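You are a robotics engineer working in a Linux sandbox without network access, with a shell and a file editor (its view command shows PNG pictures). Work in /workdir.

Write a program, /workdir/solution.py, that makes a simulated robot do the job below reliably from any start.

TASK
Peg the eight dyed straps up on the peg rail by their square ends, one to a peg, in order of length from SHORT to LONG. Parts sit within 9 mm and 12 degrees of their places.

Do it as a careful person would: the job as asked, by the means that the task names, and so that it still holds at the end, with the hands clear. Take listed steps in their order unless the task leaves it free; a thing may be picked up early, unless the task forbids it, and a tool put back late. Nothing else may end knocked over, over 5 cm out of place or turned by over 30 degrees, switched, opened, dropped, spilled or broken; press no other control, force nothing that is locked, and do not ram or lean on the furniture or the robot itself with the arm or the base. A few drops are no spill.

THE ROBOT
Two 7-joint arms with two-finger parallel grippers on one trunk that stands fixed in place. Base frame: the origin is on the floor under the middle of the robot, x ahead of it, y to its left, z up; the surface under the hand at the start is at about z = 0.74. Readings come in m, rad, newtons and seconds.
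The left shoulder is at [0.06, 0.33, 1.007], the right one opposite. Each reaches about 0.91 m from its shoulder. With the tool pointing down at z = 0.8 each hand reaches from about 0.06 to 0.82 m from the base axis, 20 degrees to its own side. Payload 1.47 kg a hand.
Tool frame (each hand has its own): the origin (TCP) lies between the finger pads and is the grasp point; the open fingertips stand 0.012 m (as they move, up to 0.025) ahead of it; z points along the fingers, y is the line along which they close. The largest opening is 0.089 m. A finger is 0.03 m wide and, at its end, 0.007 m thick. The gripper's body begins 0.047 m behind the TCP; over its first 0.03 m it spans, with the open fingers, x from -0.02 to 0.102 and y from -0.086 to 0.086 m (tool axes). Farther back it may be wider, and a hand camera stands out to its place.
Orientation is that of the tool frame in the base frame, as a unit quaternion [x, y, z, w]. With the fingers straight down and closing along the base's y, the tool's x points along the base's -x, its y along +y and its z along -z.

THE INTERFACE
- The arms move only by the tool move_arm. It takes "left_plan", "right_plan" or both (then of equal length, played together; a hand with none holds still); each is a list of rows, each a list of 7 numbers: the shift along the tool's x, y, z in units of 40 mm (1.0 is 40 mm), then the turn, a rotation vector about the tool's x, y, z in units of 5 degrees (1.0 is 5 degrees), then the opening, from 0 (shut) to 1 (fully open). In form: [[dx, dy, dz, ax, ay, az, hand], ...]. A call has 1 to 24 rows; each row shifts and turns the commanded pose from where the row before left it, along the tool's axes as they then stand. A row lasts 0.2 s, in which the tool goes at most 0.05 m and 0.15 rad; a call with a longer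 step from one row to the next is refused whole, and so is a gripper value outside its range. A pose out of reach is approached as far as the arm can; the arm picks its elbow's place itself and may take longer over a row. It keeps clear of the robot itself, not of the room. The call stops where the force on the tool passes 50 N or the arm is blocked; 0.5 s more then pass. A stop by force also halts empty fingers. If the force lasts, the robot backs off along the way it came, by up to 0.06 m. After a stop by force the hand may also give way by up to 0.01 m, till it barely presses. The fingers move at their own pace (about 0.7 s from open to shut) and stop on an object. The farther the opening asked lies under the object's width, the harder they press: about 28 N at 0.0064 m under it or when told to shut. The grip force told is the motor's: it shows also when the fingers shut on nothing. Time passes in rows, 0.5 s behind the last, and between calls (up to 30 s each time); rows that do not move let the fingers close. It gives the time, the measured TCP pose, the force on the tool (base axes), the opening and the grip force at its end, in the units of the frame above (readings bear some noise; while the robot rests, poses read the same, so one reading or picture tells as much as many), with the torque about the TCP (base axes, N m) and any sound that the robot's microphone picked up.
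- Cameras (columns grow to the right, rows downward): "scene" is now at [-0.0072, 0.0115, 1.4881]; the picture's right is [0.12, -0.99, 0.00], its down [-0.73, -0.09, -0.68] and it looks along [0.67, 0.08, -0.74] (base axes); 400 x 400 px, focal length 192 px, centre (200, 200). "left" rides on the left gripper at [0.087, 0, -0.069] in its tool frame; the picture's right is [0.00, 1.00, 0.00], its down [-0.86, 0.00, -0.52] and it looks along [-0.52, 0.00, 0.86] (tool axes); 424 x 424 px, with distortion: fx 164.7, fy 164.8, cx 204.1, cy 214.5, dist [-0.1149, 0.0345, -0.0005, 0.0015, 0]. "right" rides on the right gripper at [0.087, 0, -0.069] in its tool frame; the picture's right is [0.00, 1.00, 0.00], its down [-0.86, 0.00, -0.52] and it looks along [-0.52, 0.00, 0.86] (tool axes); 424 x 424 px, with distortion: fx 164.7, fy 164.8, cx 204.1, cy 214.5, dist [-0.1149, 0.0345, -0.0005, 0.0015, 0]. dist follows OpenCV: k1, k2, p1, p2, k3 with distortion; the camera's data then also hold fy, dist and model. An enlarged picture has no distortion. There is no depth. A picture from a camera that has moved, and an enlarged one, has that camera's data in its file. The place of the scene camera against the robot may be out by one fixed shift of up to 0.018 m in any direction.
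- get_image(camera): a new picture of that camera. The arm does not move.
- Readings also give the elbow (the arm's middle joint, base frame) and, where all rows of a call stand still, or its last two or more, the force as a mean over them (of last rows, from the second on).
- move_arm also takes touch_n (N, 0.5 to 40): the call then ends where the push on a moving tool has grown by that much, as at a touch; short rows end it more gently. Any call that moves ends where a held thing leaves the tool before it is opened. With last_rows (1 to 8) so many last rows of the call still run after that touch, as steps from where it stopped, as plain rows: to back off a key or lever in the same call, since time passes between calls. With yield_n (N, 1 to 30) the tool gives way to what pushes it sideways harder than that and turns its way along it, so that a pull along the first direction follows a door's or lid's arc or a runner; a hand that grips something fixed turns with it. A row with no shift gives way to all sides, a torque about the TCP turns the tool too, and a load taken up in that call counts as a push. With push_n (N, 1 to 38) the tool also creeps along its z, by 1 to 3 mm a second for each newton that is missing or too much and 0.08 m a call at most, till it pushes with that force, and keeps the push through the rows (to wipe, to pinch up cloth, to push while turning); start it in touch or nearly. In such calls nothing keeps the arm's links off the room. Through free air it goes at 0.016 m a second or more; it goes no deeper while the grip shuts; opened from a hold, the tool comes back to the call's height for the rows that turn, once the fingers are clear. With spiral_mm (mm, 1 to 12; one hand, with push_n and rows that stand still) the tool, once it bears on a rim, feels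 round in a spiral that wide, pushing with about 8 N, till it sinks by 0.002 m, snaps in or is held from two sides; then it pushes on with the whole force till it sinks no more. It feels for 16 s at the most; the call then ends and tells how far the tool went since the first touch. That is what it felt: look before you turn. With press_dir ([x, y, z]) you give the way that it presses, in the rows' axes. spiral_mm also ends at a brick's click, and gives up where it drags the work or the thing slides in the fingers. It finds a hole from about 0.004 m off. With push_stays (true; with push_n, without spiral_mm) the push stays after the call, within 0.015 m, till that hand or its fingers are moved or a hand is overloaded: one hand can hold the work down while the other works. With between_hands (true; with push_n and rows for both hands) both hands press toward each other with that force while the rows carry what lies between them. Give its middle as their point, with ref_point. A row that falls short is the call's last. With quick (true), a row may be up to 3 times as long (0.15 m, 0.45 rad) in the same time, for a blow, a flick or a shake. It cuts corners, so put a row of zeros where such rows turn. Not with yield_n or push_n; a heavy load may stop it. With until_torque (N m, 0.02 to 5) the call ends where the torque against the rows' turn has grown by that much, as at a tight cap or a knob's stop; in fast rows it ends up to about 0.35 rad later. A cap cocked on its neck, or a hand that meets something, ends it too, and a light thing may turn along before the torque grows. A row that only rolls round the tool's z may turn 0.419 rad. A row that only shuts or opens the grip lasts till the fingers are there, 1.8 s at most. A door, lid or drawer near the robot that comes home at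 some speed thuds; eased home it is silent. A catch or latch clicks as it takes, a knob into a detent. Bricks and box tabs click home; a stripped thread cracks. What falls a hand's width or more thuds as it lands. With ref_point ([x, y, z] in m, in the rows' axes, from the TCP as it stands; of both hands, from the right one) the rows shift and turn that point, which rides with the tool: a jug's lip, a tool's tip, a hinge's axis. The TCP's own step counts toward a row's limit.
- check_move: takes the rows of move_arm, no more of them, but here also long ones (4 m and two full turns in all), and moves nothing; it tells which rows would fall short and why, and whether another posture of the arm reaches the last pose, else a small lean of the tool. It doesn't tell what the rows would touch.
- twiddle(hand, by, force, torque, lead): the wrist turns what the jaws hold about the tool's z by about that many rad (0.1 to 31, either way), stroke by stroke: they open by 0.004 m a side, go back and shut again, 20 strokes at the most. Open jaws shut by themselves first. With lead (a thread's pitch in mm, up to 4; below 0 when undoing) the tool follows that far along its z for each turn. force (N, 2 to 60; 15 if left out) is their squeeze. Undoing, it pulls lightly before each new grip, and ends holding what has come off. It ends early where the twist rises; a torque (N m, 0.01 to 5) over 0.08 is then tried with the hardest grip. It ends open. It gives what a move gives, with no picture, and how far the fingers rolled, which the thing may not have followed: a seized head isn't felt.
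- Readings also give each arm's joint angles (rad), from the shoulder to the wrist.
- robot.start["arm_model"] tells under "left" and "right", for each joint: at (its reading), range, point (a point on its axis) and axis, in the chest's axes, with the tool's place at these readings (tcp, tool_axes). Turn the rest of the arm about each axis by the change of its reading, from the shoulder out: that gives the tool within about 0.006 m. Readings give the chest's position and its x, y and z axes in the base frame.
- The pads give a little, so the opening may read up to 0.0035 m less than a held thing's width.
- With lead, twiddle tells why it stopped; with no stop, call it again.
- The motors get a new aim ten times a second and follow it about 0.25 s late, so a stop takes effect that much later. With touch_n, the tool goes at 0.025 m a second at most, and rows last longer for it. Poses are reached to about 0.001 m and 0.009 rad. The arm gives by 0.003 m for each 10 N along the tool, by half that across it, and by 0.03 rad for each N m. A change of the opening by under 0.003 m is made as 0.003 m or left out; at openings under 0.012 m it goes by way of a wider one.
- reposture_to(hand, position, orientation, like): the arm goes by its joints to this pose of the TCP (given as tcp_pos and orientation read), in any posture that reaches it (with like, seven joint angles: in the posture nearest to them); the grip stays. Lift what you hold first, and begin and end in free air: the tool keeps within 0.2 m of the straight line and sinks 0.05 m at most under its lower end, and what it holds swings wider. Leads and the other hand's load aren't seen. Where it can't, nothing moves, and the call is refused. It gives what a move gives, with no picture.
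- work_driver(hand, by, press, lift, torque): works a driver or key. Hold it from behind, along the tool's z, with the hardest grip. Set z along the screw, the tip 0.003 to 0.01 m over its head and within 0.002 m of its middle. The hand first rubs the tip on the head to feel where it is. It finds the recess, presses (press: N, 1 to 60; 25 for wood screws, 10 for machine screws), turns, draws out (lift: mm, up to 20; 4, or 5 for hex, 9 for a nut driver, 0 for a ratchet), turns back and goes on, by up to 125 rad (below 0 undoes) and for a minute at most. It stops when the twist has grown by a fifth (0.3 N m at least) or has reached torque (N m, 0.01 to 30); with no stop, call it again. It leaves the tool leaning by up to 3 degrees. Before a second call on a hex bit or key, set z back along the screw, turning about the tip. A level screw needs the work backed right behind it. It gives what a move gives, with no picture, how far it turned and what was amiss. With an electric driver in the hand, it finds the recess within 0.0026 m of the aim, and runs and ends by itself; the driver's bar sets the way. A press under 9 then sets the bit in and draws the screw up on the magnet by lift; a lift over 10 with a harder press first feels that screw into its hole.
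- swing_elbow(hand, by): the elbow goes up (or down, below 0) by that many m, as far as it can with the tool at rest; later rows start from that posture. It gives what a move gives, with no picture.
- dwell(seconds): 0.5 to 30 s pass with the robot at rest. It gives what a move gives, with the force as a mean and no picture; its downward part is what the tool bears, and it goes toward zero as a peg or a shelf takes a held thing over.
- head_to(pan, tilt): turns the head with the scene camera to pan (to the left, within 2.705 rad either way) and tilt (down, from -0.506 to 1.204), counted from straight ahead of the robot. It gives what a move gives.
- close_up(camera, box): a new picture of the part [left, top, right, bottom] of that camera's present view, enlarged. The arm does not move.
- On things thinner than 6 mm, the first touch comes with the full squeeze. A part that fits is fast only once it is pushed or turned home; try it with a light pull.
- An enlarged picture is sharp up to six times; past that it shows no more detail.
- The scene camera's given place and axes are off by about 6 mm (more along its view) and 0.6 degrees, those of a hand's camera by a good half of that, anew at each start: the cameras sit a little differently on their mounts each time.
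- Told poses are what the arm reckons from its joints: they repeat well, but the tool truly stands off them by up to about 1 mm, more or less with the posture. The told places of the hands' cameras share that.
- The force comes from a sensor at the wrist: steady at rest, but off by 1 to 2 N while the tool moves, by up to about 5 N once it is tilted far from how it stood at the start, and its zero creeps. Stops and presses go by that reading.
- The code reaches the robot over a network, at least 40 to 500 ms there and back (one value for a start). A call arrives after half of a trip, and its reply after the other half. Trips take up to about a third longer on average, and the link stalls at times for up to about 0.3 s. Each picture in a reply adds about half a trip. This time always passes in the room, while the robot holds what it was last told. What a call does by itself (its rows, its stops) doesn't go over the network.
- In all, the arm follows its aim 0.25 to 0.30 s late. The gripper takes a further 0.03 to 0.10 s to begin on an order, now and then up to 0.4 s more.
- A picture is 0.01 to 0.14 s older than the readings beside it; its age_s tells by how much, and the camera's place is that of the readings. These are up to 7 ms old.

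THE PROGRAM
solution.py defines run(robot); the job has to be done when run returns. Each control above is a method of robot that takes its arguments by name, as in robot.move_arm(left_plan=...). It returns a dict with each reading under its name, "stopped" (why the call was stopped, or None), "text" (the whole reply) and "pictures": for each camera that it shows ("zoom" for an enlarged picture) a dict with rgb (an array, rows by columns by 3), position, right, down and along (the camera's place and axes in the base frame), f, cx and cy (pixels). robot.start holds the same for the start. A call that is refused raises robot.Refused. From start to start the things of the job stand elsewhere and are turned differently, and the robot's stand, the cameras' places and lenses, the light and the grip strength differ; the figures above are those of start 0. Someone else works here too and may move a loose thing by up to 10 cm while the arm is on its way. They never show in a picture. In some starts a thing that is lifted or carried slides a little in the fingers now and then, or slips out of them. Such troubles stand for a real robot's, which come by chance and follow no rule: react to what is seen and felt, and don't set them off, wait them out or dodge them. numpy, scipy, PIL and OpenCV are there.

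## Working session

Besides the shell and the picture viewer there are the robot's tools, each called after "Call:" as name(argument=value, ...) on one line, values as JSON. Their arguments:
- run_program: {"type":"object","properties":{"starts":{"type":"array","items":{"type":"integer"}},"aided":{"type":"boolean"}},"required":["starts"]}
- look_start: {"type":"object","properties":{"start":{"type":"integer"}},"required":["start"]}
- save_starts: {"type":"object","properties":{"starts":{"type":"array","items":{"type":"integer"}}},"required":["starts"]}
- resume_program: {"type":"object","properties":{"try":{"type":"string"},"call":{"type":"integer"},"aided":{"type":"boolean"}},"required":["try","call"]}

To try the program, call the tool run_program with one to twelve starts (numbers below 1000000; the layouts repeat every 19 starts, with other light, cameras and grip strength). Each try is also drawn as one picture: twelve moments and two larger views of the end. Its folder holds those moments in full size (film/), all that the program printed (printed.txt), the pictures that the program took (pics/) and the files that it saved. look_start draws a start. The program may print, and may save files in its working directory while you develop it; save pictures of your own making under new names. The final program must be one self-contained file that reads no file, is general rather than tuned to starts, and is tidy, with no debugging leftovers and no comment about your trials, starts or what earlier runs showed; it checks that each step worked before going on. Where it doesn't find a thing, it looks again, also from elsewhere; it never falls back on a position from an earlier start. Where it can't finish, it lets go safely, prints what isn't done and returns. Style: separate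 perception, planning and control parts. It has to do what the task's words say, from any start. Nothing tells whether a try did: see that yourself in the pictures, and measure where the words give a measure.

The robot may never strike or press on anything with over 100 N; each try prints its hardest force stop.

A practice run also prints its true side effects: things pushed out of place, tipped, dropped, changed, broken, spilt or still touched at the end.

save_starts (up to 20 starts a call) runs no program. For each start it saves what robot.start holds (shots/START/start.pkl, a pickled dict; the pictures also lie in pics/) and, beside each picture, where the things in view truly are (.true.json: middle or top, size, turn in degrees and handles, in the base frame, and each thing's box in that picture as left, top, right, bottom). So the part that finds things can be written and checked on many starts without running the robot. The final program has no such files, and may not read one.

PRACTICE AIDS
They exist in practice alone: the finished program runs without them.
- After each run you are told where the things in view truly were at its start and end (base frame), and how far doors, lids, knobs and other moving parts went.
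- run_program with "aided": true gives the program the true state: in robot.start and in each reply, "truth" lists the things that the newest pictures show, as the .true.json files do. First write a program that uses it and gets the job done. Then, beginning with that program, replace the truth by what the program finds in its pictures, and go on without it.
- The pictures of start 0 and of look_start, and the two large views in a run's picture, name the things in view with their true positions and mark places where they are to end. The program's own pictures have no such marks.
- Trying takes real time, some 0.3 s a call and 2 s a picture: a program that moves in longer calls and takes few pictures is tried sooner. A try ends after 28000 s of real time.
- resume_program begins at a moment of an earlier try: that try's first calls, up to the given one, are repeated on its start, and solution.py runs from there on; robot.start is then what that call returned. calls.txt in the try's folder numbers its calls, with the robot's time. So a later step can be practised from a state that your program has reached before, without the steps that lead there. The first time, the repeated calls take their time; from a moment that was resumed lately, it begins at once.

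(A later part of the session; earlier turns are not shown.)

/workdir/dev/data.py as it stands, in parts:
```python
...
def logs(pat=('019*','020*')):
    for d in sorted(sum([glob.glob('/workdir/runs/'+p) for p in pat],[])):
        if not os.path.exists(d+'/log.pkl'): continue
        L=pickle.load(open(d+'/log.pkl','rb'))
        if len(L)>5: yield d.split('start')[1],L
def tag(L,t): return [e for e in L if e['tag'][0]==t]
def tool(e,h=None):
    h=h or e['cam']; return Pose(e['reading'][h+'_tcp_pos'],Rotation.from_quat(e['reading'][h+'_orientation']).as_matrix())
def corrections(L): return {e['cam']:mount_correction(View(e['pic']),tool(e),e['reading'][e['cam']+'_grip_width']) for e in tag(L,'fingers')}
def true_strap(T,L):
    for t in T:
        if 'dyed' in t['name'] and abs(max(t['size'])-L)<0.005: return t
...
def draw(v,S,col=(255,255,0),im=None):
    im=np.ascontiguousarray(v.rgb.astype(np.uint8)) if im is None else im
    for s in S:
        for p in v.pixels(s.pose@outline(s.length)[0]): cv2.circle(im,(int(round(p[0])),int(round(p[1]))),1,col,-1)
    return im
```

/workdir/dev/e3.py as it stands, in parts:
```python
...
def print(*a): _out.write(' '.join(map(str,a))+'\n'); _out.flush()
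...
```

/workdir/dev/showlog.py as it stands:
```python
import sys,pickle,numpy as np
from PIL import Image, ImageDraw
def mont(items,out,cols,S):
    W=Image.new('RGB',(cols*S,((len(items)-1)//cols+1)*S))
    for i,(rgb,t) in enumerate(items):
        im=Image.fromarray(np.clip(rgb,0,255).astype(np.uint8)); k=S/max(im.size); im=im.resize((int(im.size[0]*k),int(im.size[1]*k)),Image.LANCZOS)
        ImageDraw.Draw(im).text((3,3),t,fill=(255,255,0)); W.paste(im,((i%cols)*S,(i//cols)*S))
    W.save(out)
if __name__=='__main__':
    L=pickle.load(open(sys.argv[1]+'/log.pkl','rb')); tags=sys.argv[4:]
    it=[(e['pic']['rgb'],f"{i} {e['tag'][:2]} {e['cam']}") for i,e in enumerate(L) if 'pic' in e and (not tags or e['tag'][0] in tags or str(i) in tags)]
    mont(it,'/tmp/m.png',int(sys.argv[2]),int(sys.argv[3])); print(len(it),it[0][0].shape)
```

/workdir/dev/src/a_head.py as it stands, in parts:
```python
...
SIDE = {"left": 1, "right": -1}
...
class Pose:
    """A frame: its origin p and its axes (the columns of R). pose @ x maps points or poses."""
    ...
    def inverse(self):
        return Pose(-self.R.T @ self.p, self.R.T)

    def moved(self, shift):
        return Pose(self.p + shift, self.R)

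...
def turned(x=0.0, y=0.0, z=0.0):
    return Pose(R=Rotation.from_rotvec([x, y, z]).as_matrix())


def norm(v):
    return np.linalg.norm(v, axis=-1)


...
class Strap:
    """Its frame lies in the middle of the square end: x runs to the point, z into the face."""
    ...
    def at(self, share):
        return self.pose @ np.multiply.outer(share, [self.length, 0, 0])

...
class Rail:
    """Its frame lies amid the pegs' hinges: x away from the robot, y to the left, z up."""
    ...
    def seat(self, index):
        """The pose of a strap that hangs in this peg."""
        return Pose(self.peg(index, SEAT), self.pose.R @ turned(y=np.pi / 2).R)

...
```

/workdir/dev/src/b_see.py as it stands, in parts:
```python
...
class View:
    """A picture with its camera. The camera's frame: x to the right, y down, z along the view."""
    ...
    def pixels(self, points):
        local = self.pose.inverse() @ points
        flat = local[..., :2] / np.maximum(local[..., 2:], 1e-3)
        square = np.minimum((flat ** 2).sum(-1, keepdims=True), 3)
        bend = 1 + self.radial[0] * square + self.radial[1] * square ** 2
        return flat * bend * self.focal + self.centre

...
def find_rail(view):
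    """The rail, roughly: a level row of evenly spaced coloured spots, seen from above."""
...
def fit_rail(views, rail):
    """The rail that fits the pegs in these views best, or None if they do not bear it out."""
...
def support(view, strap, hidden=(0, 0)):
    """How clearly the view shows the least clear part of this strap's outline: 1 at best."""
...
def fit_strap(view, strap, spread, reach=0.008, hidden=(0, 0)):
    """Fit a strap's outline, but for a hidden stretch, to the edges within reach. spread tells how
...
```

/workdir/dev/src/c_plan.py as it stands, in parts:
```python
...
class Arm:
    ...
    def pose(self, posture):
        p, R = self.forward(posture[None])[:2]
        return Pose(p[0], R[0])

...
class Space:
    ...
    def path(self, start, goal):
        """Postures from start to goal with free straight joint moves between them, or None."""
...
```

```bash
cd /workdir; cat dev/src/d_ctl.py dev/src/e_job.py dev/aid1.py dev/data.py
```

```text
# ======================================================================================== control

class Body:
    """The robot's moves, readings and cameras."""

    def __init__(self, robot):
        self.robot, self.reading = robot, robot.start
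        self.arms = {hand: Arm(robot.start, hand) for hand in HANDS}
        self.aim = {hand: self.pose(hand) for hand in HANDS}
        self.opening = {hand: min(self.width(hand), FULL_OPENING) for hand in HANDS}
        self.cameras = {name: View(picture) for name, picture in robot.start["pictures"].items()}
        self.mount = {hand: self.pose(hand).inverse() @ self.cameras[hand].pose for hand in HANDS}
        self.correction = {name: Pose() for name in self.cameras}

    def pose(self, hand):
        return Pose(self.reading[hand + "_tcp_pos"],
                    Rotation.from_quat(self.reading[hand + "_orientation"]).as_matrix())

    def posture(self, hand):
        return np.array(self.reading[hand + "_joint angles"])

    def force(self, hand):
        return np.array(self.reading[hand + "_contact_force"])

    def width(self, hand):
        return self.reading[hand + "_grip_width"]

    def call(self, control, **arguments):
        try:
            return getattr(self.robot, control)(**arguments)
        except self.robot.Refused as refusal:
            raise Setback(f"{control} was refused: {refusal}") from None

    def rest(self):
        self.reading = self.call("dwell", seconds=0.5)

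    def grip(self, hand, opening):
        self.opening[hand] = opening
        row = [0.0] * 6 + [opening / FULL_OPENING]
        self.reading = self.call("move_arm", **{hand + "_plan": [row]})

    def move(self, hand, goal, pace=0.015, touch=None):
        """Move the tool straight, by pace in a row. Tells whether it went all the way."""
        start = self.aim[hand]
        way, turn = goal.p - start.p, start.turn_to(goal)
        count = min(24, int(max(norm(way) / pace, norm(turn) / (4 * pace))) + 1)
        rows = [[*(way @ start.toward(goal, k / count).R / count / 0.04).tolist(),
                 *(np.degrees(turn) / count / 5).tolist(), self.opening[hand] / FULL_OPENING]
                for k in range(count)]
        guard = {"touch_n": touch} if touch else {}
        self.reading = self.call("move_arm", **{hand + "_plan": rows}, **guard)
        if not self.reading["stopped"]:
            self.aim[hand] = goal
            return True
        share = (self.pose(hand).p - start.p) @ way / max(way @ way, 1e-9)
        on_line = touch and norm(way) > 0.005
        self.aim[hand] = start.toward(goal, share) if on_line else self.pose(hand)
        return False

    def shift(self, hand, by, **how):
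        return self.move(hand, self.aim[hand].moved(by), **how)

    def follow(self, hand, path):
        """Go by the joints through these postures."""
        for start, end in zip(path, path[1:]):
            for posture in np.linspace(start, end, int(abs(end - start).max() / 0.9) + 2)[1:]:
                goal = self.arms[hand].pose(posture)
                self.reading = self.call(
                    "reposture_to", hand=hand, position=goal.p.tolist(), like=posture.tolist(),
                    orientation=Rotation.from_matrix(goal.R).as_quat().tolist())
                self.aim[hand] = self.pose(hand) if self.reading["stopped"] else goal
                if self.reading["stopped"] or abs(self.posture(hand) - posture).max() > 0.2:
                    raise Setback(f"the {hand} arm did not get where it was sent")

    def turn_head(self, pan, tilt):
        self.reading = self.call("head_to", pan=pan, tilt=tilt)
        self.cameras["scene"] = View(self.call("get_image", camera="scene")["pictures"]["scene"])

    def look(self, name, points, margin=8):
        """An enlarged view that takes in these points, with a margin in pixels."""
        camera = self.cameras[name]
        if name in HANDS:
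            camera.pose = self.pose(name) @ self.mount[name]
        told = camera.pose @ self.correction[name].inverse() @ camera.pose.inverse() @ points
        pixels, size = camera.pixels(told).reshape(-1, 2), len(camera.rgb)
        low, high = np.clip([pixels.min(0) - margin, pixels.max(0) + margin], 0, size)
        side = int(max((high - low).max(), size / 6))
        left, top = np.clip((low + high - side) / 2, 0, size - side).astype(int).tolist()
        reply = self.call("close_up", camera=name, box=[left, top, left + side, top + side])
        return View(reply["pictures"]["zoom"], self.correction[name])


class Job:
    """The steps of the job; each checks its outcome and raises Setback where that is amiss."""

    def __init__(self, robot):
        self.body = Body(robot)
        self.rail = None
        self.straps = {}    # by peg: where its strap was last seen lying
        self.slots = []     # where the straps lay on their rest
        self.hung = {}      # by peg: the length of the strap in it

    def space(self, hand, other_posture=None, opening=OPENING, load=None):
        if other_posture is None:
            other_posture = self.body.posture(OTHER[hand])
        obstacles = furniture(self.rail, self.hung, self.slots)
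        return Space(self.body.arms, hand, other_posture, obstacles, opening, load)

    def travel(self, hand, posture, load=None):
        now = self.body.posture(hand)
        if posture is PARK and abs(now - PARK).max() < 0.2:
            return
        path = self.space(hand, None, self.body.width(hand), load).path(now, posture)
        if path is None:
            raise Setback(f"no free way for the {hand} arm")
        self.body.follow(hand, path)

    def glide(self, hand, poses, **how):
        for pose in poses:
            if not self.body.move(hand, pose, **how):
                raise Setback(f"the {hand} hand met something")

    def open_peg(self, hand, presses):
        """Feel for the peg's tail and press it in. A stretched arm presses on by swinging."""
        body, rail = self.body, self.rail
        self.glide(hand, presses[1:2])
        if body.shift(hand, rail.shift(0.016), touch=3, pace=0.002):
            raise Setback("the peg's tail was not felt")
        touched = rail.depth(body.pose(hand).p)
        note('tail at', ((body.pose(hand).p - presses[1].p) @ rail.pose.R - [0.007, 0, 0]).round(4))
        step = rail.shift(PRESS_STROKE)
        for _ in range(5):
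            body.shift(hand, step, touch=22)
            missing = PRESS_TRAVEL - (rail.depth(body.pose(hand).p) - touched)
            if missing < 0.001 or norm(body.force(hand)) > 25:
                break
            step = rail.shift(min(missing + 0.001, 0.004))
            if body.posture(hand)[3] < STRETCHED:
                reach = body.pose(hand).p - body.arms[hand].points[0]
                step[1] = -step[0] * reach[0] / reach[1]
        note('missing', missing)
        if missing > 0.003:
            raise Setback("the peg did not open")

    def peg_up(self, peg):
        body, rail, strap = self.body, self.rail, self.straps[peg]
        plan = plan_fetch({hand: self.space(hand, PARK) for hand in HANDS},
                          {hand: body.posture(hand) for hand in HANDS}, rail, strap, peg)
        hand, grasp, begin, stage = plan
        helper = OTHER[hand]
        self.travel(helper, PARK)
        body.grip(hand, OPENING)
        self.travel(hand, begin)
        strap = self.see_lying(hand, strap)
        moves = fetch_moves(rail, strap, grasp)
        self.glide(hand, moves[1:2])
        self.see_lying(hand, strap)
        self.glide(hand, moves[2:3], touch=5)
        body.grip(hand, 0)
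        held = replace(strap, pose=body.pose(hand).inverse() @ strap.pose)
        held.pose.p[1] = 0
        self.see_held(hand, held, 'gripped')
        self.glide(hand, moves[3:])
        self.travel(hand, stage, held)
        held = self.see_held(hand, held)
        moves = hang_moves(rail, peg, held)
        seated = self.space(hand).trace(body.posture(hand)[None], moves[:-1])[0][0]
        presses, begin = plan_press(self.space(helper, seated, 0), PARK, rail, peg, helper)
        body.grip(helper, 0)
        self.travel(helper, begin)
        self.glide(hand, moves[1:3])
        self.see_held(hand, held, 'under')
        self.open_peg(helper, presses)
        self.glide(hand, moves[3:5], touch=8)
        self.see_held(hand, held, 'inside')
        self.glide(helper, presses[1::-1], pace=0.008)
        body.rest()
        slack = body.force(hand)
        body.shift(hand, -0.003 * UP)
        note('PULL', body.force(hand) - slack, slack)
        body.shift(hand, 0.003 * UP)
        self.see_held(hand, held, 'clamped')
        body.grip(hand, OPENING)
        self.glide(hand, moves[-1:])
        self.hung[peg] = strap.length
        self.see_hung(hand, replace(strap, pose=rail.seat(peg)))
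import pickle
_out=open('trace.txt','w'); LOG=[]
def note(*a): _out.write(' '.join(map(str,a))+'\n'); _out.flush()
_call=Body.call
def call(self,control,**k):
    try: r=_call(self,control,**k)
    except Setback as e: note('REFUSED',e); raise
    self.last=r
    if control=='close_up':
        LOG.append(dict(tag=getattr(self,'tag',None),cam=k['camera'],box=k['box'],pic=r['pictures']['zoom'],truth=r.get('truth'),reading={a:b for a,b in self.reading.items() if a not in('pictures','truth','text')}))
    h=k.get('hand') or ('left' if 'left_plan' in k else 'right' if 'right_plan' in k else None)
    if h: note(f"t{r['time']:.1f}",control[:4],h[0],r[h+'_tcp_pos'],'F',r[h+'_contact_force'],'w',r[h+'_grip_width'],'dq %.2f'%abs(np.array(k['like'])-r[h+'_joint angles']).max() if 'like' in k else '',(r['stopped'] or '')[:150])
    return r
Body.call=call
def true_strap(T,L):
    for t in T:
        if 'dyed' in t['name'] and abs(max(t['size'])-L)<0.005: return t
def as_strap(t):
    L=max(t['size']); R=(turned(z=np.radians(t['yaw']+90))@DOWN).R
    return Strap(Pose(np.r_[t['centre'][:2],np.mean(t['foot_top_z'])]-R[:,0]*L/2,R),L)
class Aided(Job):
    def look(s,tag,*a):
        s.body.tag=tag; s.body.look(*a); return s.body.last['truth']
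    def see_lying(s,h,strap):
        t=true_strap(s.look(('lying',strap.length),h,strap.at([-0.15,1.15]),15),strap.length); n=as_strap(t)
        if norm(n.pose.p-strap.pose.p)>0.002: note('MOVED',strap.pose.p,t)
        return n
    def see_held(s,h,held,tag='held'):
        T=s.look((tag,held.length,held.pose.p,held.pose.R),h,s.body.pose(h)@held.at([-0.15,1.15]),15); t=true_strap(T,held.length)
        note(tag,t,'exp',(s.body.pose(h)@held.at(0.5)).round(4),[t['now'] for t in T if t.get('now')])
        if tag in('under','clamped'): s.look((tag+'2',held.length,held.pose.p,held.pose.R),OTHER[h],s.body.pose(h)@held.at([-0.5,1.1]),10)
        if s.body.width(h)<0.01: raise Setback('lost')
        return held
    def see_hung(s,h,strap):
        t=true_strap(s.look(('hung',strap.length),h,strap.at([-0.3,1.15]),15),strap.length); note('HUNG',t,'exp',strap.at(0.5).round(4))
def run(robot):
    j=Aided(robot); b=j.body
    try:
        for h in HANDS: b.grip(h,OPENING); j.travel(h,PARK)
        b.turn_head(0,0.85)
        T=j.look(('wide',),'scene',np.array([[0.55,0.42,1.03],[0.55,-0.42,1.03]]))
        t=[t for t in T+robot.start['truth'] if 'pivot' in t][0]; k='first second third fourth fifth sixth seventh eighth'.split().index(t['name'].split()[0])
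        j.rail=rail=Rail(Pose([t['pivot'][0],t['pivot'][1]+0.06*k-0.21,1.025])); LOG.append(dict(tag=('rail',),p=rail.pose.p))
        j.slots=sorted([as_strap(t) for t in T if 'dyed' in t['name']],key=lambda s:s.length); j.straps=dict(enumerate(j.slots))
        j.look(('railzoom',),'scene',np.array([rail.peg(-1.8),rail.peg(8.8)]),3)
        for y in (1,-1): j.look(('tile',),'scene',rail.pose@[[x,v*y,-0.27] for x in (-0.34,0.12) for v in (-0.05,0.3)],2)
        for h in HANDS:
            pose=Pose(rail.peg(3.5-2*SIDE[h],(-0.1,0.055)),(rail.pose@turned(y=np.radians(120))).R)
            q,_,c=j.space(h).postures([pose]); j.travel(h,q[(c+0.3*norm(q-PARK)).argmin()])
            j.look(('fingers',),h,pose@[[0.015,0.035,0.025],[0.015,-0.035,0.025],[-0.015,0,-0.02]],5)
            j.look(('pegs',),h,np.array([rail.peg(3.5-2*SIDE[h]+d) for d in (-2.2-0.9*SIDE[h],2.2-0.9*SIDE[h])]),8)
            j.travel(h,PARK)
        for peg in range(8):
            note('=====',peg)
            try: j.peg_up(peg)
            except Setback as e:
                if 'lost' not in str(e): raise
                note('LOST'); print('lost',peg)
                for h in HANDS:
                    if rail.depth(b.pose(h).p)>-0.08: b.shift(h,[-0.05,0,0.01])
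                for h in HANDS: j.travel(h,PARK)
                for y in (1,-1): j.look(('tile',),'scene',rail.pose@[[x,v*y,-0.27] for x in (-0.34,0.12) for v in (-0.05,0.3)],2)
        for h in HANDS: j.travel(h,PARK)
        j.look(('end',),'scene',np.array([rail.peg(-1),rail.peg(8),rail.peg(4,(0,-0.25))]),3)
    except Setback as e: note('SETBACK',e); print(e)
    finally: pickle.dump(LOG,open('log.pkl','wb'))
import sys,pickle,glob,time,os
sys.path.insert(0,'/workdir/dev')
for f in 'a_head b_see c_plan'.split(): exec(compile(open(f'/workdir/dev/src/{f}.py').read(),f,'exec'))
from showlog import mont
np.set_printoptions(precision=2,suppress=True,linewidth=170)
def logs(pat=('019*','020*')):
    for d in sorted(sum([glob.glob('/workdir/runs/'+p) for p in pat],[])):
        if not os.path.exists(d+'/log.pkl'): continue
        L=pickle.load(open(d+'/log.pkl','rb'))
        if len(L)>5: yield d.split('start')[1],L
def tag(L,t): return [e for e in L if e['tag'][0]==t]
def tool(e,h=None):
    h=h or e['cam']; return Pose(e['reading'][h+'_tcp_pos'],Rotation.from_quat(e['reading'][h+'_orientation']).as_matrix())
def corrections(L): return {e['cam']:mount_correction(View(e['pic']),tool(e),e['reading'][e['cam']+'_grip_width']) for e in tag(L,'fingers')}
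def true_strap(T,L):
    for t in T:
        if 'dyed' in t['name'] and abs(max(t['size'])-L)<0.005: return t
def as_strap(t):
    L=max(t['size']); R=(turned(z=np.radians(t['yaw']+90))@DOWN).R
    return Strap(Pose(np.r_[t['centre'][:2],np.mean(t['foot_top_z'])]-R[:,0]*L/2,R),L)
def draw(v,S,col=(255,255,0),im=None):
    im=np.ascontiguousarray(v.rgb.astype(np.uint8)) if im is None else im
    for s in S:
        for p in v.pixels(s.pose@outline(s.length)[0]): cv2.circle(im,(int(round(p[0])),int(round(p[1]))),1,col,-1)
    return im
```

```bash
cd /workdir; cat dev/t10.py dev/t8.py dev/p7.py dev/p6.py dev/p2.py dev/showlog.py dev/resume.py; ls runs | tail -60
```

```text
from t7 import *
import glob
np.set_printoptions(precision=2,suppress=True,linewidth=150)
st=pickle.load(open(f'/workdir/shots/0/start.pkl','rb')); arms={h:Arm(st,h) for h in HANDS}
def sw(h,q):
    P=arms[h].forward(np.array([q]))[2][0]; s,e,w=P[1],P[3],P[4]; a=unit(w-s); up=unit(UP-a*a[2]); v=e-s
    return np.degrees(np.arctan2(v@np.cross(up,a),v@up))*SIDE[h],e[2]
R=[]
for d in glob.glob('/workdir/runs/019*')+glob.glob('/workdir/runs/020*'):
    for e in pickle.load(open(d+'/log.pkl','rb')):
        if e['tag'][0] in('held','lying','pegs','under2'):
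            q=np.array(e['reading'][e['cam']+'_joint angles']); R.append((*sw(e['cam'],q),d[-7:],e['tag'][:2],e['cam'],q))
R.sort(key=lambda r:r[0])
for r in R[:12]+R[-6:]: print('%.0f %.3f'%r[:2],*r[2:])
R.sort(key=lambda r:r[1]); print()
for r in R[:10]: print('%.0f %.3f'%r[:2],*r[2:])
for h,q in (('left',[1.19,1.23,-1.24,2.35,0.2,-1.16,-2.09]),('left',[1.29,0.96,-1.16,2.38,0.19,-0.9,-2.32]),('right',[1.14,1.42,-1.18,2.49,0.28,-1.34,-1.93]),('left',[1.52,0.36,-0.56,2.04,-1.62,0.62,-0.82])):
    rail,S=layout(18); sp=Space(arms,h,PARK,furniture(None,{},[])); c,r=arms[h].balls(np.array([q]),sp.carried)
    print(sw(h,q),arms[h].pose(np.array(q)).p,(norm(c[0][:,None]-sp.others)-r[:,None]-sp.other_radii).min())
from t7 import *
for s in map(int,sys.argv[1:]):
    st=pickle.load(open(f'/workdir/shots/{s}/start.pkl','rb')); arms={h:Arm(st,h) for h in HANDS}
    rail,S=layout(s); hung={}; print('==',s,rail.pose.p,end=' ')
    Q={h:np.array(st[h+'_joint angles']) for h in HANDS}; t0=time.time()
    def go(h,q,ob,w=OPENING,load=None):
        sp=Space(arms,h,Q[OTHER[h]],ob,w,load); p=sp.path(Q[h],q); g=sp.gap(np.array([Q[h],q])).min(); Q[h]=q
        return ('X' if p is None else f'{sum(abs(a-b).max() for a,b in zip(p,p[1:])):.0f}')+(f'(g{g*1000:.0f})' if g<0.015 else '')
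    print([go(h,PARK,furniture(None,{},[])) for h in HANDS],np.round(arms['left'].pose(PARK).p,2))
    for i,strap in enumerate(S):
        ob=furniture(rail,hung,S)
        pl=plan_fetch({h:Space(arms,h,PARK,ob) for h in HANDS},Q,rail,strap,i)
        if not pl: print(i,'NOPLAN',end=' | '); continue
        h,g,q0,q1=pl; o=OTHER[h]; held=Strap(g.inverse(),strap.length); r=[go(o,PARK,ob),go(h,q0,ob)]
        sp=Space(arms,h,PARK,ob); q,c1=sp.trace(q0[None],fetch_moves(rail,strap,g)); Q[h]=q[0]
        r.append(go(h,q1,ob,0.019,held)); M=hang_moves(rail,i,held)
        qa,c2=sp.trace(q1[None],M[:5])
        pp=plan_press(Space(arms,o,qa[0],ob,0),Q[o],rail,i,o)
        r.append(go(o,pp[1],ob,0) if pp else 'NOPRESS'); Q[h]=sp.trace(q1[None],M)[0][0]; hung[i]=strap.length
        print(f'{h[0]}{np.degrees(np.arcsin(-held.pose.R[2,0])):.0f} {c1[0]:.1f} {c2[0]:.1f}',','.join(r),end=' | ')
    print(f't{time.time()-t0:.0f}')
from data import *
rng=np.random.default_rng(0); bad=[]
R={0:[],1:[]}
for s,L in logs(sys.argv[1:] or ('019*','020*')):
    C=corrections(L)
    for k,e in enumerate(tag(L,'lying')):
        t=true_strap(e['truth'],e['tag'][1])
        if not t: continue
        t=as_strap(t); v=View(e['pic'],C[e['cam']])
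        g=Strap(t.pose@turned(z=rng.normal(0,0.01)).moved([*rng.normal(0,0.0025,2),0]),t.length+rng.normal(-0.002,0.001))
        x=fit_strap(v,g,np.array([0.01,0.01,0,0,0,0.1,0.01]),0.01); y=fit_strap(v,x,np.array([0.01,0.01,0.01,0,0.1,0.1,0.01]),0.004)
        d=t.pose.inverse()@x.pose; d2=t.pose.inverse()@y.at(0.5)
        r=[d.p[0]*1000,d.p[1]*1000,np.degrees(d.R[1,0]),(x.length-t.length)*1000,support(v,x),d2[2]*1000,np.degrees(y.pose.R[2,0]),(y.length-t.length)*1000]; R[k%2].append(r)
        if r[4]<0.5 or abs(r[3])>3: bad.append((draw(v,[x]),f'{s} {k%2} {t.length} {np.array(r[:5])}'))
for r in R.values(): r=np.array(r); print(len(r),'\n',r.mean(0),'\n',r.std(0),'\n',r.min(0),'\n',r.max(0))
print(len(bad)); bad and mont(bad[:10],'/tmp/m.png',5,400)
from data import *
D=[];F=[];Sup=[];bad=0
for s,L in logs(sys.argv[1:] or ('019*','020*')):
    P=tag(L,'rail')[0]['p']; w=View(tag(L,'wide')[0]['pic']); r=fit_rail([View(tag(L,'railzoom')[0]['pic'])],find_rail(w))
    V=[View(e['pic']) for e in tag(L,'tile')[:2]]
    for v in V: v.pose=v.pose.moved(P-r.pose.p)
    o=overhead(V,np.array([P[0]-0.1,P[1],0.761]),0.8); DBG.clear()
    S=find_straps(o,0.761,np.array([0.01,0.01,0,0,0,0.1,0.02])); T=[as_strap(t) for t in tag(L,'wide')[0]['truth'] if 'dyed' in t['name']]
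    bad+=len(S)!=8
    for x,sp,_ in DBG:
        t=min(T,key=lambda t:norm(t.pose.p-x.pose.p))
        if norm(t.pose.p-x.pose.p)<0.01: D.append((x.length-t.length)*1000); Sup.append(sp)
        elif x.length>0.08: F.append(sp)
print(os.environ.get('PAR'),bad,len(D),'dL',np.percentile(D,[0,5,50,95,100]),'sup',np.sort(Sup)[:4],'false',np.sort(F)[-3:])
from data import *
C=[];E=[]
for s,L in logs(sys.argv[1:] or ('019*','020*')):
    P=tag(L,'rail')[0]['p']; er=lambda r: None if r is None else np.r_[(r.pose.p-P)*1000,np.degrees(r.pose.R[1,0])].round(1)
    r0=find_rail(View(tag(L,'wide')[0]['pic'])); r1=r0 and fit_rail([View(tag(L,'railzoom')[0]['pic'])],r0)
    cor={e['cam']:mount_correction(View(e['pic']),tool(e),e['reading'][e['cam']+'_grip_width']) for e in tag(L,'fingers')}
    r2=r1 and fit_rail([View(e['pic'],cor[e['cam']]) for e in tag(L,'pegs')],r1)
    print(s,len(peg_spots(View(tag(L,'wide')[0]['pic']))),er(r0),er(r1),er(r2),[(c.p*1000).round(1).tolist() for c in cor.values()]); C+=[c.p for c in cor.values()]; E+=[er(r2)]
print(np.mean(C,0)*1000,np.std(C,0)*1000,np.mean(E,0),np.std(E,0))
import sys,pickle,numpy as np
from PIL import Image, ImageDraw
def mont(items,out,cols,S):
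    W=Image.new('RGB',(cols*S,((len(items)-1)//cols+1)*S))
    for i,(rgb,t) in enumerate(items):
        im=Image.fromarray(np.clip(rgb,0,255).astype(np.uint8)); k=S/max(im.size); im=im.resize((int(im.size[0]*k),int(im.size[1]*k)),Image.LANCZOS)
        ImageDraw.Draw(im).text((3,3),t,fill=(255,255,0)); W.paste(im,((i%cols)*S,(i//cols)*S))
    W.save(out)
if __name__=='__main__':
    L=pickle.load(open(sys.argv[1]+'/log.pkl','rb')); tags=sys.argv[4:]
    it=[(e['pic']['rgb'],f"{i} {e['tag'][:2]} {e['cam']}") for i,e in enumerate(L) if 'pic' in e and (not tags or e['tag'][0] in tags or str(i) in tags)]
    mont(it,'/tmp/m.png',int(sys.argv[2]),int(sys.argv[3])); print(len(it),it[0][0].shape)

def fake_start(robot):
    st=robot.start; M={'left': ([0.0875, 0.00078, -0.07082], [0.18976, 0.18986, -0.68116, -0.68115]), 'right': ([0.08577, -0.00133, -0.06964], [0.18993, 0.18986, -0.68111, -0.68115])}
    for h in HANDS:
        c=Pose(st[h+'_tcp_pos'],Rotation.from_quat(st[h+'_orientation']).as_matrix())@Pose(M[h][0],Rotation.from_quat(M[h][1]).as_matrix())
        st['pictures'][h]=dict(position=c.p,right=c.R[:,0],down=c.R[:,1],along=c.R[:,2],f=164.7,fy=164.8,cx=204.1,cy=214.5,dist=np.array([-0.1149,0.0345,0,0,0]),rgb=np.zeros((424,424,3),np.uint8))
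    st['pictures']['scene']=robot.get_image(camera='scene')['pictures']['scene']
002_start0
003_start18
004_start18
005_start18
006_start18
007_start18
008_start11
008_start3
009_start11
009_start3
010_start3
011_start11
012_start3
013_start3
014_start3
015_start3
016_start11
017_start11
018_start11
019_start11
019_start4
020_start20
020_start22
020_start25
020_start28
020_start29
020_start33
020_start35
020_start36
020_start37
020_start38
020_start40
020_start43
021_start43
022_start43
023_start43
024_start43
```

View /workdir/start0/pics/000_scene.png

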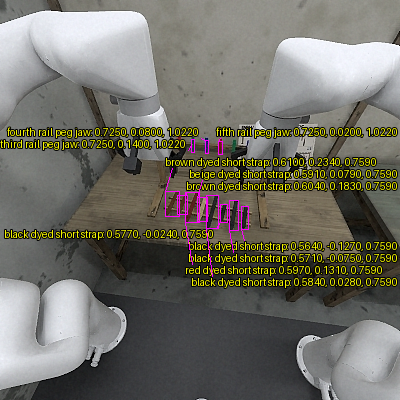

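```bash
cd /workdir; for d in runs/019* runs/020*; do echo $d $(grep -c HUNG $d/trace.txt); done; python3 - <<'E'
import sys; sys.path.insert(0,'dev')
from data import *
L=dict(logs(['020_start22']))['22']
it=[]
for t in 'gripped held under under2 inside clamped clamped2 hung'.split():
    for e in tag(L,t)[1:7:4]: it.append((e['pic']['rgb'],t))
mont(it,'/tmp/m.png',4,400)
E
```

```text
runs/019_start11 8
runs/019_start4 8
runs/020_start20 7
runs/020_start22 8
runs/020_start25 8
runs/020_start28 8
runs/020_start29 7
runs/020_start33 0
runs/020_start35 8
runs/020_start36 8
runs/020_start37 6
runs/020_start38 0
runs/020_start40 4
runs/020_start43 0
```

View /tmp/m.png

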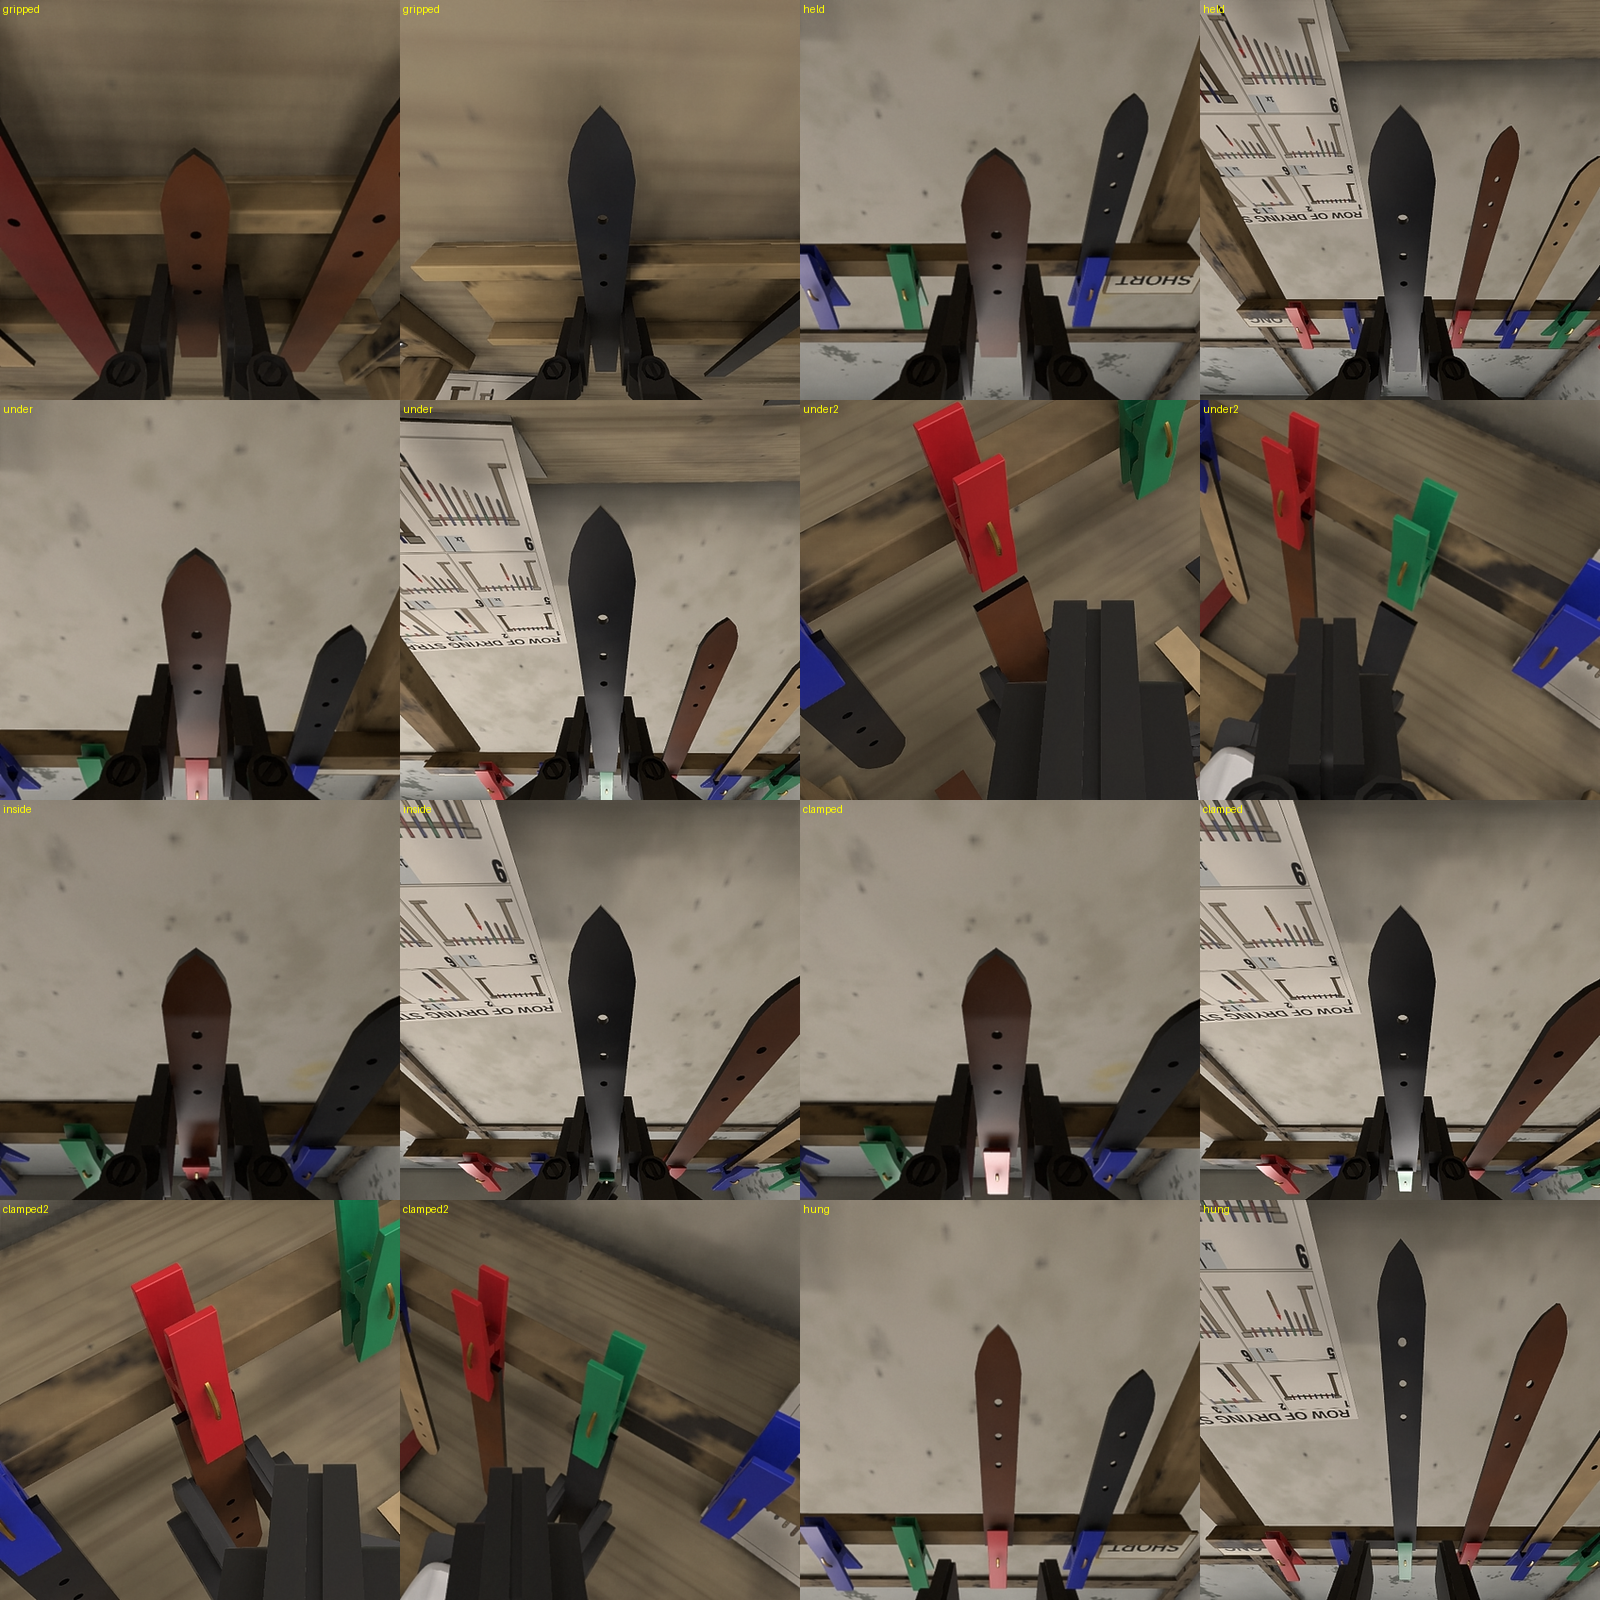

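```bash
cd /workdir; grep -m3 -E '^(held|HUNG)' runs/020_start22/trace.txt; cat > dev/p8.py <<'E'
from data import *
rng=np.random.default_rng(0); bad=[]
mode=sys.argv[1]; k=float(sys.argv[2])
R=[]
for s,L in logs():
    C=corrections(L)
    for e in tag(L,'held'):
        _,Ln,p,Rm=e['tag']; T=tool(e); v=View(e['pic'],C[e['cam']]); nom=Strap(T@Pose(p,Rm),Ln)
        st=Ln/2-0.008
        g=Strap(nom.pose@Pose([st+k*rng.uniform(-0.005,0.005),0,k*rng.uniform(-0.002,0.002)])@turned(y=k*rng.uniform(-0.1,0.1))@Pose([-st,0,0]),Ln)
        hid=(-1 if mode=='p' else 0.0001,st+0.018)
        x=fit_strap(v,g,np.array([0.01,0.001,0.005,0,0.15,0.01,0]),0.012,hid)
        d=nom.pose.inverse()@x.pose; t=true_strap(e['truth'],Ln)
        tc=nom.pose.inverse()@np.array(t['centre'])-[Ln/2,0,0] if t else np.zeros(3)
        r=[*(d.p*1000),np.degrees(d.R[2,0]),support(v,x,hid),support(v,nom,hid),*(tc*1000)]; R.append(r)
        if norm(d.p)>0.005: bad.append((draw(v,[x]),f'{s} {Ln} {np.array(r[:5])}'))
r=np.array(R); print(len(r),v.rgb.shape,'\n',r.mean(0),'\n',r.std(0),'\n',r.min(0),'\n',r.max(0))
print(len(bad)); bad and mont(bad[:10],'/tmp/m.png',5,400)
E
cd dev; python3 p8.py p 0;python3 p8.py s 0;  python3 p8.py s 1; python3 p8.py p 1
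```

```text
held {'name': 'black dyed short strap', 'centre': [0.62, 0.21, 0.967], 'size': [0.019, 0.11, 0.003], 'yaw': -90.0, 'tilt': 81, 'foot_top_z': [0.913, 1.022]} exp [0.6201 0.2098 0.9663] []
HUNG {'name': 'black dyed short strap', 'centre': [0.679, 0.21, 0.957], 'size': [0.019, 0.11, 0.003], 'yaw': -90.0, 'tilt': 90, 'foot_top_z': [0.902, 1.012]} exp [0.679  0.21   0.9565]
held {'name': 'brown dyed short strap', 'centre': [0.619, 0.151, 0.96], 'size': [0.019, 0.125, 0.003], 'yaw': -90.0, 'tilt': 81, 'foot_top_z': [0.898, 1.022]} exp [0.6196 0.1495 0.9597] [5.0]
80 (424, 424, 3) 
 [-0.54  0.13 -0.53  0.79  0.79  0.59  0.31  0.11 -0.05] 
 [0.84 0.57 2.23 1.21 0.08 0.25 0.73 0.68 0.66] 
 [-2.42 -1.25 -5.68 -1.48  0.56 -0.09 -1.07 -1.73 -1.56] 
 [1.11 1.47 4.58 4.53 0.91 0.88 2.66 1.84 2.37]
1
80 (424, 424, 3) 
 [-0.44  0.1   0.42  0.24  0.47  0.27  0.31  0.11 -0.05] 
 [0.89 0.58 0.92 0.47 0.18 0.2  0.73 0.68 0.66] 
 [-2.35 -1.3  -2.14 -1.31 -0.02 -0.09 -1.07 -1.73 -1.56] 
 [1.31 1.45 4.24 2.06 0.79 0.74 2.66 1.84 2.37]
0
80 (424, 424, 3) 
 [-0.44  0.11 -0.07  0.49  0.42  0.27  0.31  0.11 -0.05] 
 [0.89 0.57 3.51 1.66 0.22 0.2  0.73 0.68 0.66] 
 [ -2.36  -1.28 -12.24  -5.88  -0.1   -0.09  -1.07  -1.73  -1.56] 
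 [ 1.57  1.4  13.56  7.29  0.79  0.74  2.66  1.84  2.37]
9
80 (424, 424, 3) 
 [-0.54  0.13 -0.54  0.8   0.79  0.59  0.31  0.11 -0.05] 
 [0.84 0.57 2.26 1.23 0.08 0.25 0.73 0.68 0.66] 
 [-2.39 -1.25 -5.65 -1.42  0.56 -0.09 -1.07 -1.73 -1.56] 
 [1.11 1.47 4.65 4.36 0.91 0.88 2.66 1.84 2.37]
1
```

```bash
cd /workdir; cat > dev/p8.py <<'E'
from data import *
rng=np.random.default_rng(0); bad=[]
k=float(sys.argv[1])
R=[]
for s,L in logs():
    C=corrections(L)
    for e in tag(L,'held'):
        _,Ln,p,Rm=e['tag']; T=tool(e); v=View(e['pic'],C[e['cam']]); nom=Strap(T@Pose(p,Rm),Ln)
        st=Ln/2-0.008
        g=Strap(nom.pose@Pose([st+k*rng.uniform(-0.005,0.005),0,k*rng.uniform(-0.002,0.002)])@turned(y=k*rng.uniform(-0.1,0.1))@Pose([-st,0,0]),Ln)
        sp=np.array([0.01,0.001,0.005,0,0.15,0.01,0]); h1=(-1,st+0.018); h2=(0.0001,st+0.018)
        x1=fit_strap(v,g,sp,0.012,h1); x1=fit_strap(v,x1,sp,0.012,h1)
        x=fit_strap(v,x1,sp,0.016,h2)
        d=nom.pose.inverse()@x.pose; d1=nom.pose.inverse()@x1.pose
        r=[*(d.p*1000),np.degrees(d.R[2,0]),support(v,x,h2),support(v,x,h1),d1.p[2]*1000, 1000*norm(x1.at(1)-nom.at(1))]; R.append(r)
        if abs(d.p[2])>0.003: bad.append((draw(v,[x]),f'{s} {Ln} {np.array(r[:7])}'))
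r=np.array(R); print(len(r),v.rgb.shape,'\n',r.mean(0),'\n',r.std(0),'\n',r.min(0),'\n',r.max(0))
print(len(bad)); bad and mont(bad[:8],'/tmp/m.png',4,424)
E
cd dev; python3 p8.py 3;python3 p8.py 2;  python3 p8.py 1
```

```text
80 (424, 424, 3) 
 [-1.03  0.12  0.6   0.32  0.44  0.76  0.05  3.68] 
 [6.49 0.61 2.97 0.99 0.21 0.17 4.11 8.34] 
 [-56.42  -1.32  -7.16  -4.56  -0.03  -0.03  -5.87   0.54] 
 [10.24  1.4  19.93  3.91  0.79  0.9  26.69 70.44]
8
80 (424, 424, 3) 
 [-0.88  0.17  0.79  0.31  0.46  0.78 -0.27  2.77] 
 [4.79 0.79 3.74 1.01 0.19 0.13 3.45 4.82] 
 [-41.43  -1.33  -7.14  -4.19   0.     0.06  -5.97   0.55] 
 [10.36  4.61 29.52  4.88  0.79  0.91 21.51 43.53]
6
80 (424, 424, 3) 
 [-0.46  0.11  0.46  0.23  0.46  0.79 -0.5   2.15] 
 [0.86 0.61 1.98 0.89 0.19 0.08 2.45 0.96] 
 [-2.34 -1.33 -7.15 -4.57  0.    0.55 -6.04  0.53] 
 [ 1.32  1.41 10.72  3.91  0.79  0.9   5.42  5.76]
7
```

View /tmp/m.png

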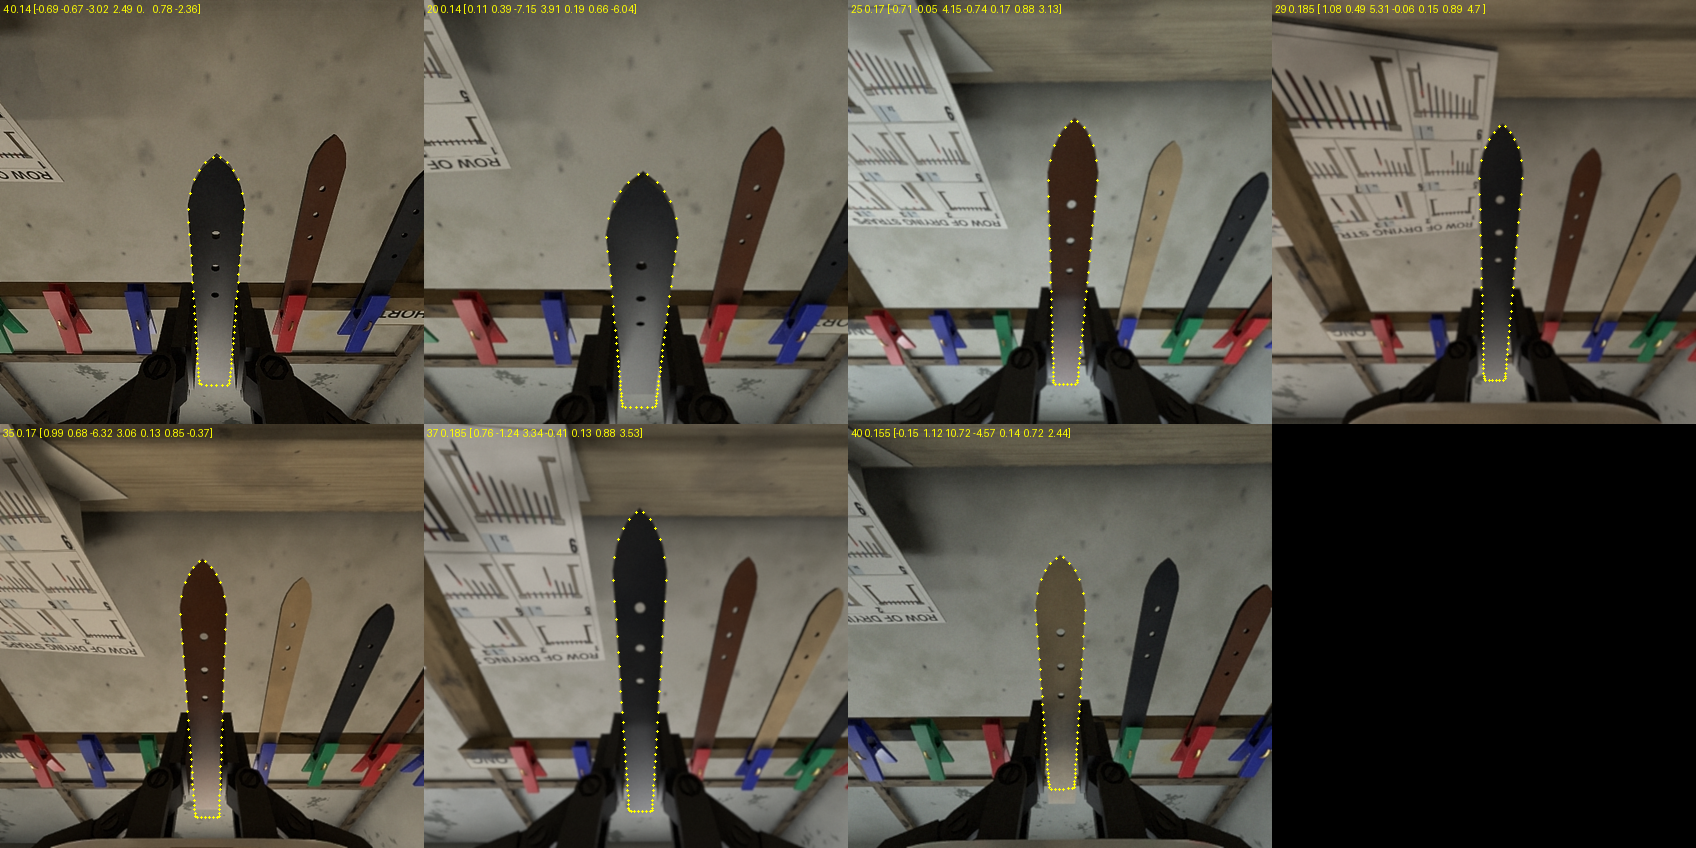

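```bash
cd /workdir; grep -h -B2 -E 'REFUSED' runs/020*/trace.txt | cut -c1-330; cat > dev/p9.py <<'E'
from data import *
rng=np.random.default_rng(0); bad=[]
R={k:[] for k in ('gripped','under','clamped','hung','end')}; signs=[]
for s,L in logs():
    C=corrections(L); rail=Rail(Pose(tag(L,'rail')[0]['p']))
    for k in ('gripped','under','clamped'):
      for e in tag(L,k):
        _,Ln,p,Rm=e['tag']; T=tool(e); v=View(e['pic'],C[e['cam']]); nom=Strap(T@Pose(p,Rm),Ln)
        h1=(-1,Ln/2+0.01)
        x=fit_strap(v,nom,np.array([0.01,0.001,0.0005,0,0.15,0.01,0]),0.012,h1)
        d=nom.pose.inverse()@x.pose
        r=[*(d.p*1000),np.degrees(d.R[2,0]),support(v,x,h1), 1000*norm(x.at(1)-nom.at(1))]; R[k].append(r)
        if r[4]<0.4: bad.append((draw(v,[x]),f'{s} {Ln} {np.array(r[:7])}'))
    for i,e in enumerate(tag(L,'hung')):
        v=View(e['pic'],C[e['cam']]); nom=Strap(rail.seat(i),e['tag'][1]); h1=(-1,0.035)
        x=fit_strap(v,nom,np.array([0.01,0.01,0,0,0,0.1,0]),0.012,h1); d=nom.pose.inverse()@x.pose
        r=[*(d.p*1000),np.degrees(d.R[1,0]),support(v,x,h1)]; R['hung'].append(r)
        if r[4]<0.4: bad.append((draw(v,[x]),f'{s} {np.array(r[:7])}'))
    for e in tag(L,'end'):
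        r=fit_rail([View(tag(L,'railzoom')[0]['pic'])],find_rail(View(tag(L,'wide')[0]['pic'])))
        v=View(e['pic']); v.pose=v.pose.moved(rail.pose.p-r.pose.p); X=[]
        for i in range(8):
            nom=Strap(rail.seat(i),0.11+0.015*i); h1=(-1,0.035)
            x=fit_strap(v,nom,np.array([0.01,0.01,0,0,0,0.1,0]),0.012,h1); d=nom.pose.inverse()@x.pose
            R['end'].append([*(d.p*1000),np.degrees(d.R[1,0]),support(v,x,h1)]); X.append(x)
        if s in('4','22'): bad.append((draw(v,X),s))
    for e in tag(L,'pegs'):
        v=View(e['pic'],C[e['cam']]); sd=SIDE[e['cam']]
        z,y=np.mgrid[0.045:-0.02:-0.0005,0.065:-0.065:-0.0005]
        g=rail.pose@np.stack([0*y+0.006,y+sd*0.265,z],-1)
        signs.append((cv2.remap(v.rgb,v.pixels(g).astype(np.float32),None,1),s))
for k,r in R.items(): r=np.array(r); print(k,len(r),'\n',r.mean(0),'\n',r.std(0),'\n',r.min(0),'\n',r.max(0))
print(len(bad)); bad and mont(bad[:8],'/tmp/m.png',4,424); mont(signs,'/tmp/s.png',7,200)
E
cd dev; python3 p9.py
```

```text
t521.0 repo r [0.547, -0.2222, 0.8889] F [0.0, -0.2, 0.2] w 0.0189 dq 0.15 
t522.7 repo r [0.5516, -0.2935, 0.952] F [-0.3, -0.2, 0.4] w 0.0189 dq 0.01 
REFUSED reposture_to was refused: it found no way there; nothing moved
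--
t420.9 move l [0.3812, 0.0301, 0.8573] F [0.6, 0.1, 0.2] w 0.0188  
t423.1 repo l [0.4445, -0.144, 0.8717] F [0.8, 0.5, 0.4] w 0.0188 dq 0.03 
REFUSED reposture_to was refused: it found no way there; nothing moved
--
t40.3 repo l [0.6438, 0.0755, 0.8767] F [0.0, 0.0, -0.4] w 0.0188 dq 0.02 
t42.2 repo l [0.6632, 0.2259, 0.9611] F [-0.1, 0.2, -1.0] w 0.0188 dq 0.03 
REFUSED reposture_to was refused: it found no way there; nothing moved
gripped 84 
 [-0.83  0.01 -0.64  0.49  0.65  1.81] 
 [0.77 0.47 1.14 0.89 0.12 0.75] 
 [-2.47 -1.2  -3.98 -2.17  0.34  0.28] 
 [1.33 1.12 2.76 2.6  0.82 4.4 ]
under 80 
 [-0.65  0.05 -1.72  1.4   0.8   2.67] 
 [0.98 0.45 1.75 1.42 0.07 1.36] 
 [-2.93 -1.16 -8.45 -1.82  0.52  0.66] 
 [1.7  1.16 2.8  5.94 0.9  9.03]
clamped 80 
 [-0.54  0.12 -1.64  1.33  0.81  2.57] 
 [0.94 0.43 1.73 1.38 0.05 1.25] 
 [-2.02 -1.12 -7.54 -2.06  0.66  0.71] 
 [1.79 1.03 3.11 5.56 0.91 8.03]
hung 80 
 [-0.96  0.05  0.   -0.05  0.82] 
 [4.82 0.64 0.   0.3  0.1 ] 
 [-42.98  -1.45   0.    -0.89   0.17] 
 [1.91 1.54 0.   0.61 0.9 ]
end 56 
 [0.17 0.1  0.   0.16 0.72] 
 [1.97 1.24 0.   0.45 0.05] 
 [-4.89 -2.79  0.   -0.52  0.61] 
 [6.09 2.95 0.   1.28 0.83]
7
```

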